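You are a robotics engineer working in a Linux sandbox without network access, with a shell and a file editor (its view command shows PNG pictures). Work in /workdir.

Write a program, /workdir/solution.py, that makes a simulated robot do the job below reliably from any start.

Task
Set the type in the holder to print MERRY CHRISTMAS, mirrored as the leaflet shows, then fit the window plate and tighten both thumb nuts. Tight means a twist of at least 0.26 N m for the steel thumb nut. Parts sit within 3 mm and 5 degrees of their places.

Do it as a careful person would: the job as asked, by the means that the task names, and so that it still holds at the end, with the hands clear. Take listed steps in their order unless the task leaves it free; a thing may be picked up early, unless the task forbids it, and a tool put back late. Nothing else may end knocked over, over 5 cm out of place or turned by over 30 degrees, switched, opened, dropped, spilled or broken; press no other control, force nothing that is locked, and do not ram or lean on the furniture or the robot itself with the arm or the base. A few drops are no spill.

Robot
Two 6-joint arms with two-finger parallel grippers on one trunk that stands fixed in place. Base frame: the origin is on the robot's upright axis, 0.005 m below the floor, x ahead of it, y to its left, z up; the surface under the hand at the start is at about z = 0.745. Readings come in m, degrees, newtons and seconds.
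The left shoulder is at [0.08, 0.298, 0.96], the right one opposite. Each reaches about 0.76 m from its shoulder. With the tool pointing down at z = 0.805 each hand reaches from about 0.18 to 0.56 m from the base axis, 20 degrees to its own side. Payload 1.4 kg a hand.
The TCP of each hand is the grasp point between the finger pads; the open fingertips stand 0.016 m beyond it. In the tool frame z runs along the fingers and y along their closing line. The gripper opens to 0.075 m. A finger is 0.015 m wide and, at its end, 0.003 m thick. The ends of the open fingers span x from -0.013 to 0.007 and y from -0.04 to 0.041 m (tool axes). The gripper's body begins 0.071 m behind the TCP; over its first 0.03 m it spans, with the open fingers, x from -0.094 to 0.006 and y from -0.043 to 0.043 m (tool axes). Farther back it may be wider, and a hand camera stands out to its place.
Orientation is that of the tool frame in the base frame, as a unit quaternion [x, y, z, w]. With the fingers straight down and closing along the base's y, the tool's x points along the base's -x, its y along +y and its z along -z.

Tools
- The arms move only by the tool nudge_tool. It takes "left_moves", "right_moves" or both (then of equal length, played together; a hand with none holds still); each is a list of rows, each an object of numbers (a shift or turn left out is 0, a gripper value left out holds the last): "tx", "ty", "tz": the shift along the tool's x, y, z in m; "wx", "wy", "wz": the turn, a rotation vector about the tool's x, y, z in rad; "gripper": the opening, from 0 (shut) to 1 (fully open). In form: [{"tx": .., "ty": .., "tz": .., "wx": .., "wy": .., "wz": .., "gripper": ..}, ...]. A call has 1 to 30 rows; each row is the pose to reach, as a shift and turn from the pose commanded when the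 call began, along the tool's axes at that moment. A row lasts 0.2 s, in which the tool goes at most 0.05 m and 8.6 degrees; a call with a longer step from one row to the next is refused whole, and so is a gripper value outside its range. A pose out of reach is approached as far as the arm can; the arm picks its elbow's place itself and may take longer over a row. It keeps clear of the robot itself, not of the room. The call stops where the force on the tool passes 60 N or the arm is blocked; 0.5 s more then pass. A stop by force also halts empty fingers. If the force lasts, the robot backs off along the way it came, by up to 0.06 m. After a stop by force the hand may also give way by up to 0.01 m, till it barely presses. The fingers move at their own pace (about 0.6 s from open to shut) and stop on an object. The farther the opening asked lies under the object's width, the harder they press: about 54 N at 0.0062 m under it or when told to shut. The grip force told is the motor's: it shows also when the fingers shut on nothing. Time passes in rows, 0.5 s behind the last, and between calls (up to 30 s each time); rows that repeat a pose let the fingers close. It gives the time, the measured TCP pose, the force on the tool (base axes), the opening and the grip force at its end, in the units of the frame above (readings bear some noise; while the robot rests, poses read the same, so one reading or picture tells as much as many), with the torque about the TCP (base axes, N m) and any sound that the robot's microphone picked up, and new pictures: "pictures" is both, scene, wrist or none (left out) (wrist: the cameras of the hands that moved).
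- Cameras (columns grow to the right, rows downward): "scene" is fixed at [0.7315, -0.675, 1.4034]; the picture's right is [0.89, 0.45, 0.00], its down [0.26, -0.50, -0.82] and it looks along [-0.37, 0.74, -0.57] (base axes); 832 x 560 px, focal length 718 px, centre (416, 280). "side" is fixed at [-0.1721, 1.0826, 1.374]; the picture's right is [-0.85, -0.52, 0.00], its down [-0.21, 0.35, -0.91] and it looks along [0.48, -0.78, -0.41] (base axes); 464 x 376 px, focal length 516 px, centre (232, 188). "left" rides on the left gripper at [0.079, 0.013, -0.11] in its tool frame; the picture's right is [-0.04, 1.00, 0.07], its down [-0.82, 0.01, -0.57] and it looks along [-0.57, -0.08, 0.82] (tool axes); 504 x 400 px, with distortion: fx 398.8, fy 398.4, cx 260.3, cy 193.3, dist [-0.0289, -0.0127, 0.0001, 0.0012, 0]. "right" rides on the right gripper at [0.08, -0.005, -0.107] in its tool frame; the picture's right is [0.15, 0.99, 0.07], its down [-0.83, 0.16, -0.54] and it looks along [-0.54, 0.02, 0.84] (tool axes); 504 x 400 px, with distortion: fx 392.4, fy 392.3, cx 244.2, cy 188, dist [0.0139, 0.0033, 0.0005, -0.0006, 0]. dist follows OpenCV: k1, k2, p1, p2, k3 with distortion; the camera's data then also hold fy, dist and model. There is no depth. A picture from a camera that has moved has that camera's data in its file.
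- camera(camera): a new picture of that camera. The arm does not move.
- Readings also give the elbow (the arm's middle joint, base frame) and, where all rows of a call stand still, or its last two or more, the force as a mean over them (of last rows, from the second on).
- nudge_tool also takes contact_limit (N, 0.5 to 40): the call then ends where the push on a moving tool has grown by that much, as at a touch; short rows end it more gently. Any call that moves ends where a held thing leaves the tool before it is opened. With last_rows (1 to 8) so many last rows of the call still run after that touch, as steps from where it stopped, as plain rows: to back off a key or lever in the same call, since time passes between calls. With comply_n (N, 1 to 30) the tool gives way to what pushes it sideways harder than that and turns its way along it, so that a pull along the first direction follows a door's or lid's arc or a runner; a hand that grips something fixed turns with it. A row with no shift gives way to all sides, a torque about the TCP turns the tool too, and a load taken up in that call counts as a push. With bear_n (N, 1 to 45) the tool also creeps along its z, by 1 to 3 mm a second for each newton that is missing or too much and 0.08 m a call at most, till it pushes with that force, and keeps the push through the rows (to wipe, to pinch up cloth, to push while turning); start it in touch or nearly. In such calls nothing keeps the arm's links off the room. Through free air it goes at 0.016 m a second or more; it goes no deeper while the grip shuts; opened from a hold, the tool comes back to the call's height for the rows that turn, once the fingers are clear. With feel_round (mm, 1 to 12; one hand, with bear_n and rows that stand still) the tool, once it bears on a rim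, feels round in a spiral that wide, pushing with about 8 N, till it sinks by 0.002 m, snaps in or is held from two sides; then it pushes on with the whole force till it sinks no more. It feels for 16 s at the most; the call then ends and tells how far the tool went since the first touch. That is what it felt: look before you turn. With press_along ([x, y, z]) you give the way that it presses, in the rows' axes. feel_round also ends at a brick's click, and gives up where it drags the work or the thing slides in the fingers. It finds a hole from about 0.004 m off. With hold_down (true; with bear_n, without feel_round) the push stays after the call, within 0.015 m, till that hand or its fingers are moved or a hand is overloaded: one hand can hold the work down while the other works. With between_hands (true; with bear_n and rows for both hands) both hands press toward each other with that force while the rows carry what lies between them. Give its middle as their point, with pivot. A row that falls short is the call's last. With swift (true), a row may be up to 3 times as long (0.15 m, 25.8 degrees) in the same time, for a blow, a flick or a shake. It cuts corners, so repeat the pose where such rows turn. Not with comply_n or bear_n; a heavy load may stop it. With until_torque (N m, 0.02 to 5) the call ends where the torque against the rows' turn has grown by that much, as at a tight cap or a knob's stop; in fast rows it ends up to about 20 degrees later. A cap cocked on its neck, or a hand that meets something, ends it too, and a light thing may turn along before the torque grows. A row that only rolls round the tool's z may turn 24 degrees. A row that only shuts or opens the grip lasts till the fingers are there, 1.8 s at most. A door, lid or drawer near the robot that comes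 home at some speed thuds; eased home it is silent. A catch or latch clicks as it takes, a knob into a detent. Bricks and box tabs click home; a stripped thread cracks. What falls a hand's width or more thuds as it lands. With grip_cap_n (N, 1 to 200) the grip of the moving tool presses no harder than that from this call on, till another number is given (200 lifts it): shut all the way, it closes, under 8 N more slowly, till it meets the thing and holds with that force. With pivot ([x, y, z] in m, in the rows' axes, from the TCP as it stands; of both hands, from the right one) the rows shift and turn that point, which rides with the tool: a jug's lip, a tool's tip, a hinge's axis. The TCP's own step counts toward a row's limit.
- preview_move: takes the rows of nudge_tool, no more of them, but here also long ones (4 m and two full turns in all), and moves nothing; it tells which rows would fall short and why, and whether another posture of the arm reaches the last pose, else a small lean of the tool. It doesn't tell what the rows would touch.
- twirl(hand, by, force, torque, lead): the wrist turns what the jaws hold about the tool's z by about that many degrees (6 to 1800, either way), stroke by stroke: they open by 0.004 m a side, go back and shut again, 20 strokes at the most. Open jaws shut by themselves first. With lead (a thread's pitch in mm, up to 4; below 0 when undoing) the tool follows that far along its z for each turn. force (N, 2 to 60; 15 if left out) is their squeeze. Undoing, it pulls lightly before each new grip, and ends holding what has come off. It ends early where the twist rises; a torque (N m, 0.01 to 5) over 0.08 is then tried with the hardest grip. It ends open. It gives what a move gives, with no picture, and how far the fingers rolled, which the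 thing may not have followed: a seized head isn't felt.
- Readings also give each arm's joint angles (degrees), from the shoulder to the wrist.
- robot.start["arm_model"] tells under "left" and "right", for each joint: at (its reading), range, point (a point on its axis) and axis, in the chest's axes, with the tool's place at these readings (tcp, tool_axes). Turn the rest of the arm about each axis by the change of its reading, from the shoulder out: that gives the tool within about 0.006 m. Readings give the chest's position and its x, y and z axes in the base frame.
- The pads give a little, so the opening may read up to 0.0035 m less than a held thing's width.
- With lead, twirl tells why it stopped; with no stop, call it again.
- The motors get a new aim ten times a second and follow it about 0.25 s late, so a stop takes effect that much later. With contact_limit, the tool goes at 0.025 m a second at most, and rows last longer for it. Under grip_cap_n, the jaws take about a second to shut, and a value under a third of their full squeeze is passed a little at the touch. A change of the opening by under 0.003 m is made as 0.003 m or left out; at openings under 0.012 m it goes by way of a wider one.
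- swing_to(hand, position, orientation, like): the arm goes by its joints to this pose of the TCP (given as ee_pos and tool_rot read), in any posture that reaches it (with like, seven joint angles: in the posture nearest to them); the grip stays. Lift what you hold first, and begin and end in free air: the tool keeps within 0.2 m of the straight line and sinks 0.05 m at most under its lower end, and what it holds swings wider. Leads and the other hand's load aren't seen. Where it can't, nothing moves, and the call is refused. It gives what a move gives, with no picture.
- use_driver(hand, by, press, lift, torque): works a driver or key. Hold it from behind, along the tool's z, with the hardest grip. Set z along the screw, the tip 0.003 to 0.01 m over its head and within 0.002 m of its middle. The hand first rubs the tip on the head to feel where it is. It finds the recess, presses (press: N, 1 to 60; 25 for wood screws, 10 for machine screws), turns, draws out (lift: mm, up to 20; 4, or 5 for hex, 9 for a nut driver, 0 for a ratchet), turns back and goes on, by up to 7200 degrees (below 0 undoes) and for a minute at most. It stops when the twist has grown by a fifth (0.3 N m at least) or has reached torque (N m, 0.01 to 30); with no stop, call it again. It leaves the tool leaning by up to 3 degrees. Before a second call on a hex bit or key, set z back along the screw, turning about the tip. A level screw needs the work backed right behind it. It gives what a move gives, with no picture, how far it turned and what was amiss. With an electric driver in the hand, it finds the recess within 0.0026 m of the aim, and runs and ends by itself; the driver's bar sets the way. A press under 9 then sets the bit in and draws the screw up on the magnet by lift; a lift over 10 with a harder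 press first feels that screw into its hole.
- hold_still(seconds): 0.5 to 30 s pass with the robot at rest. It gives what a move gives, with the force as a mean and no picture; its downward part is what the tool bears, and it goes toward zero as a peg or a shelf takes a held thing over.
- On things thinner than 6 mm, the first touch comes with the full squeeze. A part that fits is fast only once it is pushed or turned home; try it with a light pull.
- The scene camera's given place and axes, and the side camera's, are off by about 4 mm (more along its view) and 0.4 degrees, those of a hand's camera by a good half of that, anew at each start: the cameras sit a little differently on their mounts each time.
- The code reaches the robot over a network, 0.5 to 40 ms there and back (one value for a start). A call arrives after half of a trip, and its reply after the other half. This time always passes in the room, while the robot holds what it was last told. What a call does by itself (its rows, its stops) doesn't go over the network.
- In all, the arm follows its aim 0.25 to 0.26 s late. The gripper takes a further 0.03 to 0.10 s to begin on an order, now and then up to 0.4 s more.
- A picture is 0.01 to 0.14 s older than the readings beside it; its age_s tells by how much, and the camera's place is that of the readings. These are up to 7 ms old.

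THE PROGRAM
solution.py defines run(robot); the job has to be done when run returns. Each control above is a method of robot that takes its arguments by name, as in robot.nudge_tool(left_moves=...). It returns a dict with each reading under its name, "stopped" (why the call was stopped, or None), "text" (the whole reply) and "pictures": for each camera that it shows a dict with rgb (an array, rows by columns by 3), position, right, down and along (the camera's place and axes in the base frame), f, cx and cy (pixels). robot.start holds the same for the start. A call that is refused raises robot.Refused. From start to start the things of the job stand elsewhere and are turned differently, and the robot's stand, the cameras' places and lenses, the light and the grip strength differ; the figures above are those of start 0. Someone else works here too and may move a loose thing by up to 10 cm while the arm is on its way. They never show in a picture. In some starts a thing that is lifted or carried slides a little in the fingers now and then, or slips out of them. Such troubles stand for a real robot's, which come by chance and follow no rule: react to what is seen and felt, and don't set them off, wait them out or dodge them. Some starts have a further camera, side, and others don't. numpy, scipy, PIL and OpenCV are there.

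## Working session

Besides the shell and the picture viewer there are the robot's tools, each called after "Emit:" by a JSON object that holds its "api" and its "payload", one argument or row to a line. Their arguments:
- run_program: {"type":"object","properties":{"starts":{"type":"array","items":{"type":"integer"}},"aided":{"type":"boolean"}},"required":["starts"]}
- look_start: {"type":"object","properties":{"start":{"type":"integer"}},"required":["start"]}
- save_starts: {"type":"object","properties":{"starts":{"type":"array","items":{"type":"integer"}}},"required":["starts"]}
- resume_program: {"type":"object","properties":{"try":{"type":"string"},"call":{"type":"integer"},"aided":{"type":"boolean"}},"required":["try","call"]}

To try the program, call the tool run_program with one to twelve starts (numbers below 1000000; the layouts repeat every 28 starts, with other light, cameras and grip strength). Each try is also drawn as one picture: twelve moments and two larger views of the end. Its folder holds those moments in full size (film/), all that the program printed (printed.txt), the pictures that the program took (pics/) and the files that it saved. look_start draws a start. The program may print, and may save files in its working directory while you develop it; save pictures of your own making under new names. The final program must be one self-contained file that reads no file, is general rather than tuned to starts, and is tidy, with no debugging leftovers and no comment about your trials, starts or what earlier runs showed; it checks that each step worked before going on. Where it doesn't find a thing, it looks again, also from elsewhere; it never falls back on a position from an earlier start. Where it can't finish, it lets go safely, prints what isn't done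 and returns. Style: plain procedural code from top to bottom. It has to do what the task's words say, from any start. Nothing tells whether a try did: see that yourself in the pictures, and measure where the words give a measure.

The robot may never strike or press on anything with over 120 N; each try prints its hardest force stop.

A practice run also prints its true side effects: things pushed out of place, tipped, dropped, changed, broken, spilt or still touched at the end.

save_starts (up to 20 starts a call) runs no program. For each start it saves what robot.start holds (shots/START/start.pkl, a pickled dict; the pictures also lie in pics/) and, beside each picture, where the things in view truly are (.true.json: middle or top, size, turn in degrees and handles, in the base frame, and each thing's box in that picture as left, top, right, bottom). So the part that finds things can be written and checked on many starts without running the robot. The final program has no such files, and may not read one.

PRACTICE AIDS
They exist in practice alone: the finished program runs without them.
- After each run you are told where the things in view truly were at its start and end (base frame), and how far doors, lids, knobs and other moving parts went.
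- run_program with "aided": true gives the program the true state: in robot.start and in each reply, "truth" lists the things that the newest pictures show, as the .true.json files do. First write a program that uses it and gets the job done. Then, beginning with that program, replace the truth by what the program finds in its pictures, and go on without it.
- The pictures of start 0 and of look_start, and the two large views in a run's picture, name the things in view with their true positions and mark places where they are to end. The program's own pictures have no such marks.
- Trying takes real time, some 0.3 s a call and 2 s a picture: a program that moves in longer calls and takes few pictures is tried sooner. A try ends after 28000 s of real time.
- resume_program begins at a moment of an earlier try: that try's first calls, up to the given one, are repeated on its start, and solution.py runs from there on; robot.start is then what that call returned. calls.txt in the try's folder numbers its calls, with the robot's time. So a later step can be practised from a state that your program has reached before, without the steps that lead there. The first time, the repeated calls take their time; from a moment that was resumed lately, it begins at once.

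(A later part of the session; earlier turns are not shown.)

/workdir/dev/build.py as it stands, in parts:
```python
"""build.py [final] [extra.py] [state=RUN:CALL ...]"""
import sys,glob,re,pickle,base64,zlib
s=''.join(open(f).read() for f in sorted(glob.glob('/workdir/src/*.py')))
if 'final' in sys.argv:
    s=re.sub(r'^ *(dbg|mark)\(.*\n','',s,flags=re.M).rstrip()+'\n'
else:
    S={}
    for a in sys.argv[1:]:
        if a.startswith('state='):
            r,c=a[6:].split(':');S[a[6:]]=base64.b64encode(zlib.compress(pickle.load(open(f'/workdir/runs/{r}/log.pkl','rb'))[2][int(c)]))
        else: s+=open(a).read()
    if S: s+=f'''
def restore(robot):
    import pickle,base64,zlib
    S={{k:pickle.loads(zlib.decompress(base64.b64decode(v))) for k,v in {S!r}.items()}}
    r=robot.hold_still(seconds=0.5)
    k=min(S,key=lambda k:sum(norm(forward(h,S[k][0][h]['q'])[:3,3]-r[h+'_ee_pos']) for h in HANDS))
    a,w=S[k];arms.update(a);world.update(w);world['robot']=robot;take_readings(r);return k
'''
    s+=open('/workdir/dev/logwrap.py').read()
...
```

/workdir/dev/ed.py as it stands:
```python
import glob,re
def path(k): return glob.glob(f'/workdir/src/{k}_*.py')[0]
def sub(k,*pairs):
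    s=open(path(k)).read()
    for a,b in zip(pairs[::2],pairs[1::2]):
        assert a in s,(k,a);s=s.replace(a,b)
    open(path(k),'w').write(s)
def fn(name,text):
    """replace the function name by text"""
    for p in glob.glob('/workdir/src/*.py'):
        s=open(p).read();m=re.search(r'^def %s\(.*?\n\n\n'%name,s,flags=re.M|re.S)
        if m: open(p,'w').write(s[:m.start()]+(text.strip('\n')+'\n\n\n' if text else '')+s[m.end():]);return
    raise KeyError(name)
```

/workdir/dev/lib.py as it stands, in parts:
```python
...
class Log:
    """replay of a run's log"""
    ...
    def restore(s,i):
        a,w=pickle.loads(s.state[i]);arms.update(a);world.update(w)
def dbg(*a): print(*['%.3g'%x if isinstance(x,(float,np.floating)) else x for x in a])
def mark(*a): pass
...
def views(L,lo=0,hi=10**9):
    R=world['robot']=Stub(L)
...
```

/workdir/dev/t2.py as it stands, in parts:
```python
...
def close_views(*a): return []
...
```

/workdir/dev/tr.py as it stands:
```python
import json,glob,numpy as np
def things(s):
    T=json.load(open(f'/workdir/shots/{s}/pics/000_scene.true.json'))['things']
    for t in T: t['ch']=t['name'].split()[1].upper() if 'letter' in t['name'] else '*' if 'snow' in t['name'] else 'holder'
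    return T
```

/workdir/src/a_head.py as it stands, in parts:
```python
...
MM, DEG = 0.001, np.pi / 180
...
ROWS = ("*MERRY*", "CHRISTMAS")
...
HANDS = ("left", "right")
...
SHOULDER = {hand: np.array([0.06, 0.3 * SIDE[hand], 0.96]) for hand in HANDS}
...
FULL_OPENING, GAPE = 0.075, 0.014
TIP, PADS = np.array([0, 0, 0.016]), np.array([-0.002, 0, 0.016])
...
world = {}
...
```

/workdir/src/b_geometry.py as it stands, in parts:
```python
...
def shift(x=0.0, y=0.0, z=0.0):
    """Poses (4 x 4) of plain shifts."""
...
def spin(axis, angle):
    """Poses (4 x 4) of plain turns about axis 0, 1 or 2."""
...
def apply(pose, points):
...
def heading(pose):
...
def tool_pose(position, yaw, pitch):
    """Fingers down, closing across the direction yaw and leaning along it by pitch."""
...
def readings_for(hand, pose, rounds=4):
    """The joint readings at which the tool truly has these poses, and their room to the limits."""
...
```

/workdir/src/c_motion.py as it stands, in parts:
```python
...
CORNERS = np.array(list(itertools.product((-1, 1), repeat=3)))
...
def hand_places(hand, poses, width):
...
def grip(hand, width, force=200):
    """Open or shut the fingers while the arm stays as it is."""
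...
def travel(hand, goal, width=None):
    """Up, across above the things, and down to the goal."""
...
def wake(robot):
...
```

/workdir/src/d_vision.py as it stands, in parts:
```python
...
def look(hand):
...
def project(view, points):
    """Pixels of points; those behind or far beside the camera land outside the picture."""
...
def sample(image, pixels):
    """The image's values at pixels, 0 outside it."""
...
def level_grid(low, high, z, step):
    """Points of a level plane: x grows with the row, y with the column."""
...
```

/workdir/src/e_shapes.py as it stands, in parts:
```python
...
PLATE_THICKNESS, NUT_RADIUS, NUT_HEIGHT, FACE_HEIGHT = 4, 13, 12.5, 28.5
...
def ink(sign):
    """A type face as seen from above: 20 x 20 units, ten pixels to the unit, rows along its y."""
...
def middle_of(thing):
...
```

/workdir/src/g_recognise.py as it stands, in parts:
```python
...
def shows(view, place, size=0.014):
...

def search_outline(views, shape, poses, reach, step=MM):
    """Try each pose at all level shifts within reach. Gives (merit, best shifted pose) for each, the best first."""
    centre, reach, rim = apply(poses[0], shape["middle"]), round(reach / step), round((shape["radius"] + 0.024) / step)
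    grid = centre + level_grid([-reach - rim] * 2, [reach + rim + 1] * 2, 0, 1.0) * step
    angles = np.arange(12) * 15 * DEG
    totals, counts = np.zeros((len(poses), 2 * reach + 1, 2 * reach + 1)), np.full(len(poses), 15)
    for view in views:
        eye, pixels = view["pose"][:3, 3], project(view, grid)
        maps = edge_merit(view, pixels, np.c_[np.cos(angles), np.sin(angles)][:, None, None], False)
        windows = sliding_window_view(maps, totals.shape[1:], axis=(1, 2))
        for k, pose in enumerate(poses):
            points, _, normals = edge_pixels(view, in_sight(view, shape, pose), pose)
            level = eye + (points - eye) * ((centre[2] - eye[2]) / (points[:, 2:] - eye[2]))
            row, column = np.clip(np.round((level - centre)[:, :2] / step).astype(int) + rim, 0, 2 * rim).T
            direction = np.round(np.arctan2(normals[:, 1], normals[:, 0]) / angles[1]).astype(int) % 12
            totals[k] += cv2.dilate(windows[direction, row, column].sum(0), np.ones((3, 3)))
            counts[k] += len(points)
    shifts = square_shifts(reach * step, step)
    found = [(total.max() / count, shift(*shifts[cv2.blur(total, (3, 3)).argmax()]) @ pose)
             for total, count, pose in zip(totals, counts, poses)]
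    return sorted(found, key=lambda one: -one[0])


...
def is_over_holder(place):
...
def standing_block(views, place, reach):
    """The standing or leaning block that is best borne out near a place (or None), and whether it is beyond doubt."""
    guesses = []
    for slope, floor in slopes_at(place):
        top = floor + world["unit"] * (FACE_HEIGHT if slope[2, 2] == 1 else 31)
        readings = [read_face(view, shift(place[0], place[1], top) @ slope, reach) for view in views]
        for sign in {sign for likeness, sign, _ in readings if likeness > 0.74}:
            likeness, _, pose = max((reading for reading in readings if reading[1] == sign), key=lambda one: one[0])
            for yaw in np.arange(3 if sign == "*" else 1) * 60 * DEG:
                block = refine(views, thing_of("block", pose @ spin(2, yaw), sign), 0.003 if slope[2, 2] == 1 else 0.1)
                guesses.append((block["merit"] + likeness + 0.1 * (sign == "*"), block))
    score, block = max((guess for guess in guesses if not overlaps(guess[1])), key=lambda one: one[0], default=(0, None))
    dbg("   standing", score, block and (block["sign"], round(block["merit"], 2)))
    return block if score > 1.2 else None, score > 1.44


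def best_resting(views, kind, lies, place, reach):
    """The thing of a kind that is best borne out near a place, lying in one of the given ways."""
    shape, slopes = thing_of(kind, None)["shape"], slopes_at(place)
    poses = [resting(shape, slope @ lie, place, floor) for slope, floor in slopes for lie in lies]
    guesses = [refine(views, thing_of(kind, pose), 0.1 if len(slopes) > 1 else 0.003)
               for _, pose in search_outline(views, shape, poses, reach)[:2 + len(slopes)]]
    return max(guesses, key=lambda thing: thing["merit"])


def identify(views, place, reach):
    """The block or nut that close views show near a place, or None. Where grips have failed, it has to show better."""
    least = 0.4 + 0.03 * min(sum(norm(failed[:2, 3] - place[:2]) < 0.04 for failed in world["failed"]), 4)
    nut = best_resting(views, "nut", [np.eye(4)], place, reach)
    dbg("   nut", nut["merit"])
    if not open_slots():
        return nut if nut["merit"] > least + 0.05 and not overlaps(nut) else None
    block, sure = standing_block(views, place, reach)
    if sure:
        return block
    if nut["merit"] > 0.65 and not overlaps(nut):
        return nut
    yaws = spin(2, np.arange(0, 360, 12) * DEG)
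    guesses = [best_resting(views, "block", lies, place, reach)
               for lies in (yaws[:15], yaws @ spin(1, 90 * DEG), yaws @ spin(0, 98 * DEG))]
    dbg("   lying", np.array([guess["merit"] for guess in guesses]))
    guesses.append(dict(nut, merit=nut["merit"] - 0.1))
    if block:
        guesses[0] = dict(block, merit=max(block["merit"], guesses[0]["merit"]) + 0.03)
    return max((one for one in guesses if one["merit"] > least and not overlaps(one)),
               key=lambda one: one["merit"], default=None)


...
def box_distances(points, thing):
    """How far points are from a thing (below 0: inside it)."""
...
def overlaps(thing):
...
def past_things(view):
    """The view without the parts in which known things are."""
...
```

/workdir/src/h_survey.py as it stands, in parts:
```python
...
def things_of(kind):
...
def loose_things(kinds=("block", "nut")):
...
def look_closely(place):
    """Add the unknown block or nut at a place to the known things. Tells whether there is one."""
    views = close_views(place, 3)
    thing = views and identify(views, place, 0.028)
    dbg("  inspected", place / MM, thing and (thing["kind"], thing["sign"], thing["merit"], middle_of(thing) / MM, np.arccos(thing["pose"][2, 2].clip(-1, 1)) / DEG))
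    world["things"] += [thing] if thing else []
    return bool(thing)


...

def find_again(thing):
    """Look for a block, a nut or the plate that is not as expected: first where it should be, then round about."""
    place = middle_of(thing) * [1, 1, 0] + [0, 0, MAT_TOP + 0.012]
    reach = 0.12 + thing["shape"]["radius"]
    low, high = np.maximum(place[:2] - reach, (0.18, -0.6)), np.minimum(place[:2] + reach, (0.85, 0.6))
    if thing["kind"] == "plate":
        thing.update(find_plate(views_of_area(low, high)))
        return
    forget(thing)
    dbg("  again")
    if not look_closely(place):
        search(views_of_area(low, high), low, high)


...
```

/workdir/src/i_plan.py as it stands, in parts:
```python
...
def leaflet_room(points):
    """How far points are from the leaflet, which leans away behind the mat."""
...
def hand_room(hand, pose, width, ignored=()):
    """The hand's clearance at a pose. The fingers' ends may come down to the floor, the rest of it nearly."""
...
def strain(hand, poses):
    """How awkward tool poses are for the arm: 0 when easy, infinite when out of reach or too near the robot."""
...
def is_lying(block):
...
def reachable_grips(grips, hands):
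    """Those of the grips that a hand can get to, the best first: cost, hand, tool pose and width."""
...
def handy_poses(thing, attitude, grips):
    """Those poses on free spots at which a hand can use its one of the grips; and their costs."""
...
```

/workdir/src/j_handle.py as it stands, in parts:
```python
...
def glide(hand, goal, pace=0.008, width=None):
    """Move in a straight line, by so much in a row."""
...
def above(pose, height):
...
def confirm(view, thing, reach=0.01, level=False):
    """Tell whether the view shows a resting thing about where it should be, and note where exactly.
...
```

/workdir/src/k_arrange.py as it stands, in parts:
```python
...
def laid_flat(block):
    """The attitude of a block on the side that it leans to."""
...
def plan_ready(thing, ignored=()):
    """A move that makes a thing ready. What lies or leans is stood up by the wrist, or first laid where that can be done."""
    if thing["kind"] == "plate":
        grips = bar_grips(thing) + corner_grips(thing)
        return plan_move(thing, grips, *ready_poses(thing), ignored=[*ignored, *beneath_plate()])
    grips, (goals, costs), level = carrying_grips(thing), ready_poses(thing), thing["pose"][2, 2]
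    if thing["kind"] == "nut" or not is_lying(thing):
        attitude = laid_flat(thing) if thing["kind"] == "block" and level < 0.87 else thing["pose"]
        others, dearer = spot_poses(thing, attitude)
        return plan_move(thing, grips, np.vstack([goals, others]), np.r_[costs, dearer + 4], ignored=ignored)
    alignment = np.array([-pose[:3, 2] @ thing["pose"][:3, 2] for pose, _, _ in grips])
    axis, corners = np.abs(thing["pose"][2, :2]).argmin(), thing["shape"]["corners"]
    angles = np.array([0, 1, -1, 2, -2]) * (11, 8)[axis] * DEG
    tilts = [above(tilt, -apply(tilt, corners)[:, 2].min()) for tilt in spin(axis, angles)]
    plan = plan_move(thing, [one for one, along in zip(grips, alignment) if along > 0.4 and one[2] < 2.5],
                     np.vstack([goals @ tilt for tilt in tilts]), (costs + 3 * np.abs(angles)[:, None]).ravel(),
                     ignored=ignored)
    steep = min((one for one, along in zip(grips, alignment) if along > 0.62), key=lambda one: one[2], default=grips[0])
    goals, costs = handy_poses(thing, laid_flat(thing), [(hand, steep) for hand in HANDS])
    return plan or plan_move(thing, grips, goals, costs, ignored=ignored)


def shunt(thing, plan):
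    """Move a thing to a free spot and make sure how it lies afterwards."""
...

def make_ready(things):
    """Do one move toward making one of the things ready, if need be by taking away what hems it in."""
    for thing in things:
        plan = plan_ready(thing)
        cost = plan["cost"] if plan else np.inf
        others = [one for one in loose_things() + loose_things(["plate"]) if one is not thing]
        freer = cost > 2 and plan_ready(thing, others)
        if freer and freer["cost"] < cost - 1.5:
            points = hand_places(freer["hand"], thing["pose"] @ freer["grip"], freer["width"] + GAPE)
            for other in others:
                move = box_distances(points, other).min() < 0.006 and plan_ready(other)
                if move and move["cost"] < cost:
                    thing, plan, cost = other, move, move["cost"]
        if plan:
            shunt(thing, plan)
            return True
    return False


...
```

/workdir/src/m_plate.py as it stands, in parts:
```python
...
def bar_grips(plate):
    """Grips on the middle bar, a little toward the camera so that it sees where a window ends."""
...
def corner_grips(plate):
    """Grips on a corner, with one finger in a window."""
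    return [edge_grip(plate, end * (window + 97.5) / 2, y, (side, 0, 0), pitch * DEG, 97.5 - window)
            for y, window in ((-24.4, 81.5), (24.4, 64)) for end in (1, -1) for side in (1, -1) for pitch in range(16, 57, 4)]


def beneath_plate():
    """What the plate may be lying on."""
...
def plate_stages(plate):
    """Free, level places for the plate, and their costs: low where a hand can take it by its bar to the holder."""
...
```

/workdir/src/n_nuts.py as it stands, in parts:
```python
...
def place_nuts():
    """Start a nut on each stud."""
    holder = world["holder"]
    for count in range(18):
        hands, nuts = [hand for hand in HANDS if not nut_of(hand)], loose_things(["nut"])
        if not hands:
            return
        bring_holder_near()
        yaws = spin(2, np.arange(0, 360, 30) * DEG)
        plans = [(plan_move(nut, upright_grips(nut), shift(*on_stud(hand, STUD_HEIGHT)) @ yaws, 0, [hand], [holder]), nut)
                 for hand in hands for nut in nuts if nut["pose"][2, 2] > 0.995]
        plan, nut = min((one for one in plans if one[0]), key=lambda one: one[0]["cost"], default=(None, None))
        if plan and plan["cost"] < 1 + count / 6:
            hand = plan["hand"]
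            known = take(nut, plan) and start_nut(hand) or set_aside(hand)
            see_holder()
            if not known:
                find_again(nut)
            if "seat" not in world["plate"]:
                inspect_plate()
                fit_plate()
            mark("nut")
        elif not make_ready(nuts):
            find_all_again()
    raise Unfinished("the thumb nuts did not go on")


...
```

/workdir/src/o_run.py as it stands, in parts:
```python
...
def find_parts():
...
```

```bash
cd /workdir/dev; cat > e10.py <<'E'
from ed import *
sub('g','''def search_outline(''','''def right_way_round(views, block):
    """An S looks nearly the same when turned round; a finer look at its face tells which way it stands."""
    points = apply(block["pose"], level_grid((-13, -14), (13, 14), FACE_HEIGHT, 0.2) * world["unit"])
    faces = [np.float32(sample(view["rgb"], project(view, points))[..., 0]) for view in views]
    pattern = -cv2.GaussianBlur(np.float32(ink("S")), (0, 0), 7).T[34:167:2, 20:181:2]
    likeness = [sum(cv2.matchTemplate(face, way, cv2.TM_CCOEFF_NORMED).max() ** 4 for face in faces)
                for way in (pattern, cv2.flip(pattern, -1))]
    return dict(block, pose=block["pose"] @ spin(2, np.pi * np.argmax(likeness)))


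def search_outline(''',
'''    score, block = max((guess for guess in guesses if not overlaps(guess[1])), key=lambda one: one[0], default=(0, None))
''','''    score, block = max((guess for guess in guesses if is_new(views, guess[1])), key=lambda one: one[0], default=(0, None))
    block = right_way_round(views, block) if block and block["sign"] == "S" else block
''',
'''least + 0.05 and not overlaps(nut) else''','''least + 0.05 and is_new(views, nut) else''',
'''> 0.65 and not overlaps(nut):''','''> 0.65 and is_new(views, nut):''',
'''> least and not overlaps(one)),''','''> least and is_new(views, one)),''',
'''    least = 0.4 + 0.03 * min(sum(norm(failed[:2, 3] - place[:2]) < 0.04 for failed in world["failed"]), 4)
''','''    least = 0.4 + 0.03 * min(failures_near(place), 4)
''',
'''def identify(''','''def failures_near(place):
    return sum(norm(failed[:2, 3] - place[:2]) < 0.04 for failed in world["failed"])


def identify(''',
'''    return max(guesses, key=lambda thing: thing["merit"])
''','''    return max(guesses, key=lambda thing: thing["merit"] + 0.25 * np.abs(thing["pose"][2, :3]).max())
''')
fn('overlaps','''
def is_new(views, thing):
    """Whether a thing is neither inside nor mostly behind a known one, nor in the leaflet."""
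    middle = middle_of(thing)
    hidden = sum(shows(view, middle, 0) and not shows(past_things(view), middle, 0) for view in views)
    return all(box_distances(middle, other) > 0.006 for other in world["things"]) and leaflet_room(middle) > 0.002 \\
        and (hidden < 2 or is_over_holder(middle))
''')
sub('h','''    views = close_views(place, 3)
''','''    views = close_views(place + CORNERS * 0.016, 3)
''')
sub('m','''(side, 0, 0), pitch * DEG, 97.5 - window)''','''(side, 0, 0), pitch * DEG, 97.5 - window, 0.003)''')
sub('k','''    steep = min((one for one, along in zip(grips, alignment) if along > 0.62), key=lambda one: one[2], default=grips[0])
    goals, costs = handy_poses(thing, laid_flat(thing), [(hand, steep) for hand in HANDS])
''','''    steep = sorted((one for one, along in zip(grips, alignment) if along > 0.62), key=lambda one: one[2])[:3]
    goals, costs = handy_poses(thing, laid_flat(thing), itertools.product(HANDS, steep))
''','''def make_ready(things):''','''def rake(thing):
    """Lay the shut fingers, turned on their side, over a thing at the end of the reach and draw it nearer."""
    hand = min(HANDS, key=lambda hand: norm(middle_of(thing) - SHOULDER[hand]))
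    outward = (middle_of(thing) - SHOULDER[hand]) * [1, 1, 0]
    distance, yaw = norm(outward), np.arctan2(outward[1], outward[0])
    top = apply(thing["pose"], thing["shape"]["corners"])[:, 2].max()
    point, back = np.r_[middle_of(thing)[:2], top] + outward * 0.012 / distance, shift(*-outward * 0.04 / distance)
    grips = [(tool_pose(point, yaw + aside * DEG, pitch * DEG) @ spin(2, roll * DEG) @ shift(*-PADS), 0, abs(aside) / 20)
             for aside in (-20, -10, 0, 10, 20) for pitch in range(44, 63, 3) for roll in (-90, -70, 70, 90)]
    poses = [pose for _, _, pose, _ in reachable_grips(grips, [hand])
             if min(hand_room(hand, one, 0, [thing]) for one in (pose, back @ pose)) > 0.002]
    if distance < 0.6 or thing["kind"] == "plate" or not poses:
        return False
    own = inv(thing["pose"]) @ poses[0]
    dbg("RAKE", thing["kind"], middle_of(thing) / MM, readings_for(hand, poses[0])[0] / DEG)
    work_with(hand)
    travel(hand, above(poses[0], 0.05), FULL_OPENING)
    if confirm(look(hand), thing):
        grip(hand, 0)
        pose = thing["pose"] @ own
        for goal in (above(pose, 0.012), above(pose, -0.009), above(back @ pose, -0.009), above(back @ pose, 0.05)):
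            glide(hand, goal, 0.006)
    find_again(thing)
    return True


def make_ready(things):''','''        if plan:
            shunt(thing, plan)
            return True
    return False
''','''        if (not plan or failures_near(middle_of(thing)) % 4 == 3) and rake(thing):
            return True
        if plan:
            shunt(thing, plan)
            return True
    return False
''')
sub('k','''    find_again(thing)
    return True


def make_ready''','''    world["failed"].append(poses[0])
    find_again(thing)
    return True


def make_ready''')
E
python e10.py; cat > k5.py <<'E'
from lib import *
class Stop(Exception): pass
def work_with(h): raise Stop
for s in (18,20):
    L=Log('030_start%d'%s);L.restore(min(L.state))
    n=max(things_of('nut'),key=lambda t:middle_of(t)[0])
    try: print(rake(n))
    except Stop: pass
L=Log('030_start27');L.restore(max(k for k in L.state if k<205))
b=[t for t in things_of('block') if is_lying(t)][0];p=plan_ready(b);print(p and p['cost'])
L=Log('030_start2');L.restore(max(L.state));P=world['plate'];print(middle_of(P),heading(P['pose'])/DEG,heading(world['holder']['pose'])/DEG)
G=bar_grips(P)+corner_grips(P);R=reachable_grips(G,HANDS);g,c=plate_stages(P);print(len(R),len(g),np.unique(g[:,:2,3].round(2),axis=0))
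print([round(hand_room(h,p,w+GAPE,[P,*beneath_plate()])/MM) for c,h,p,w in R],[h[0] for c,h,p,w in R])
for s,a,b,pl,k in ((2,156,164,(0.772,-0.116,0.76),-1),(12,147,155,(0.748,0.136,0.76),-1),(20,117,125,(0.388,-0.256,0.76),None)):
    L=Log('030_start%d'%s);L.restore(min(L.state));world['things']=world['things'][:k];V=list(views(L,a,b));t=identify(V,np.array(pl),0.028);print(s,t and (t['kind'],t['sign'],t['merit'],middle_of(t)))
E
python k5.py
```

```text
False
RAKE nut [751.26  70.38 754.6 ] [-19.15  87.44 -61.82 -83.06  -9.19 -75.81]Traceback (most recent call last):
  File "/workdir/dev/k5.py", line 7, in <module>
    try: print(rake(n))
               ~~~~^^^
  File "/workdir/src/k_arrange.py", line 64, in rake
    travel(hand, above(poses[0], 0.05), FULL_OPENING)
    ~~~~~~^^^^^^^^^^^^^^^^^^^^^^^^^^^^^^^^^^^^^^^^^^^
  File "/workdir/src/c_motion.py", line 208, in travel
    follow(hand, np.array([np.interp(progress, effort, joint) for joint in path.T]).T, width)
    ~~~~~~^^^^^^^^^^^^^^^^^^^^^^^^^^^^^^^^^^^^^^^^^^^^^^^^^^^^^^^^^^^^^^^^^^^^^^^^^^^^^^^^^^^
  File "/workdir/src/c_motion.py", line 116, in follow
    return command(hand, np.clip(np.vstack([rows, path[-1] + middle[-1]]), *JOINT_RANGE), width)
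  File "/workdir/src/c_motion.py", line 91, in command
    reply = take_readings(world["robot"].nudge_tool(**{hand + "_moves": rows}, **options))
                          ~~~~~^^^^^^^^^
KeyError: 'robot'
```

```bash
cd /workdir/dev; sed -i 's/^def work_with(h): raise Stop/def ww(h): raise Stop\nimport lib;lib.work_with=ww/' k5.py; python k5.py; cat > k6.py <<'E'
from lib import *
L=Log('030_start18');L.restore(min(L.state));thing=max(things_of('nut'),key=lambda t:middle_of(t)[0]);hand='right'
outward = (middle_of(thing) - SHOULDER[hand]) * [1, 1, 0];distance, yaw = norm(outward), np.arctan2(outward[1], outward[0]);top = apply(thing["pose"], thing["shape"]["corners"])[:, 2].max()
point=np.r_[middle_of(thing)[:2], top] + outward * 0.012 / distance
print(world['leaflet'],world['mat size'],apply(inv(world['mat']),middle_of(thing)))
for pitch in range(44,69,3):
    o=[]
    for roll in (-105,-90,-70,-50,50,70,90,105):
        p=tool_pose(point,yaw,pitch*DEG)@spin(2,roll*DEG)@shift(*-PADS);pts=hand_places(hand,p,0)
        o.append('%4.1f %4.0f %3.0f|'%(strain(hand,p),max(hand_room(hand,p,0,[thing])/MM,-99),leaflet_room(pts).min()/MM))
    print(pitch,*o)
print([(t['sign'] or t['kind'],(middle_of(t)[:2]/MM).round()) for t in world['things'] if norm(middle_of(t)-point)<0.25])
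E
python k6.py
```

```text
False
RAKE nut [751.26  70.38 754.6 ] [-19.15  87.44 -61.82 -83.06  -9.19 -75.81]
1.1092122734297676
[0.65 0.12 0.76] -93.69540884295935 -93.47270598754478
32 0 []
[20, 20, 20, 20, 20, 20, 20, 20, 19, 20, 20, 7, 20, 20, -3, 20, 15, 16, 18, -3, 20, -1000, -1000, 6, -5, -5, -5, 20, -1, 20, 20, 11] ['l', 'l', 'l', 'l', 'l', 'l', 'l', 'l', 'l', 'l', 'l', 'l', 'l', 'l', 'l', 'l', 'l', 'l', 'l', 'l', 'l', 'l', 'l', 'l', 'l', 'r', 'r', 'l', 'r', 'l', 'l', 'r']
   nut 0.508
   standing 0 None
   lying [0.62 0.41 0.44]
2 ('nut', None, np.float64(0.40753493749535064), array([ 0.78, -0.12,  0.75]))
   nut 0.608
   standing 0.994 ('I', np.float64(0.18))
   lying [0.35 0.4  0.29]
12 ('nut', None, np.float64(0.5084194219202027), array([0.75, 0.11, 0.75]))
   nut 0.159
   standing 0 None
   lying [0.21 0.25 0.19]
20 None
(np.float64(-0.20999999999999985), np.float64(0.23800000000000054), np.float64(0.19049685668945315)) [0.34 0.15] [0.2  0.12 0.01]
44  inf   10  61|  inf   10  62|  inf   11  62|  inf   15  61|  inf   12  61|  inf   11  62|  inf    7  62|  inf    2  61|
47  inf    8  62|  inf    8  62|  inf    9  62|  inf   13  61|  inf    9  62|  inf    9  62|  inf    5  62|  inf    0  61|
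50  inf    6  62|  inf    6  62|  inf    7  62|  inf   12  62|  inf    7  62|  inf    7  62|  inf    3  62|  inf   -1  62|
53  1.2    4  62|  inf    4  62|  inf    5  62|  inf   11  62|  inf    5  62|  inf    5  62|  inf    1  62|  1.1   -3  62|
56  1.0    1  62|  1.0    1  62|  inf    5  62|  inf    9  62|  inf    4  62|  inf    3  62|  0.9   -1  62|  0.7   -4  62|
59  0.9   -1  62|  0.6   -0  62|  0.8    4  62|  1.5    8  62|  1.4    2  62|  0.7    2  62|  0.6   -2  62|  0.6   -5  62|
62  0.9  -99  63|  0.5   -0  63|  0.5    4  62|  0.5    6  62|  0.4   -1  62|  0.4   -1  63|  0.5   -4  63|  0.6  -99  62|
65  0.9  -99  63|  0.5   -1  63|  0.4    4  63|  0.3    4  63|  0.3  -99  63|  0.4   -3  63|  0.4   -6  63|  0.5  -99  63|
68  0.9  -99  63|  0.4   -1  63|  0.3    2  63|  0.3    3  63|  0.2  -99  63|  0.3   -5  63|  0.4   -6  63|  0.5  -99  63|
[('plate', array([714.,  -5.])), ('battens', array([714.,  -5.])), ('A', array([ 741., -220.])), ('M', array([ 728., -297.])), ('nut', array([ 776., -196.]))]
```

```bash
cd /workdir/dev; cat > e11.py <<'E'
from ed import *
sub('k','for pitch in range(44, 63, 3) for roll in (-90, -70, 70, 90)]','for pitch in range(47, 66, 3) for roll in (-90, -65, 65, 90)]')
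sub('n','''        elif not make_ready(nuts):''','''        elif not make_ready(sorted(nuts, key=lambda nut: -nut["merit"])):''')
E
python e11.py; cat > r3.py <<'E'
def run(robot):
    wake(robot);find_parts();mark('found')
    rad=lambda t:min(norm((middle_of(t)-SHOULDER[h])[:2]) for h in HANDS)
    hard=lambda:sorted([t for t in loose_things() if rad(t)>0.62 or rad(t)<0.2 or middle_of(t)[0]<0.215 or t['pose'][2,2]<0.99 or t['kind']=='block' and not t['sign']],key=lambda t:-rad(t))
    say=lambda:' '.join('%s r%.0f t%.0f;'%(t['sign'] or t['kind'],rad(t)/MM,np.arccos(min(t['pose'][2,2],1))/DEG) for t in hard())
    print(len(things_of('block')),len(things_of('nut')),say());n=0
    while hard() and n<16 and make_ready(hard()): n+=1
    got=sorted(t['sign'] or '?' for t in things_of('block'))
    print(n,'moves, left:',say(),'ALL' if got==sorted(''.join(ROWS)) else ''.join(got),len(things_of('nut')),'failed',len(world['failed']))
E
cd ..; python dev/build.py dev/r3.py; python dev/names.py
```

```text
2585 lines
unused globals: []
long lines: 3
```

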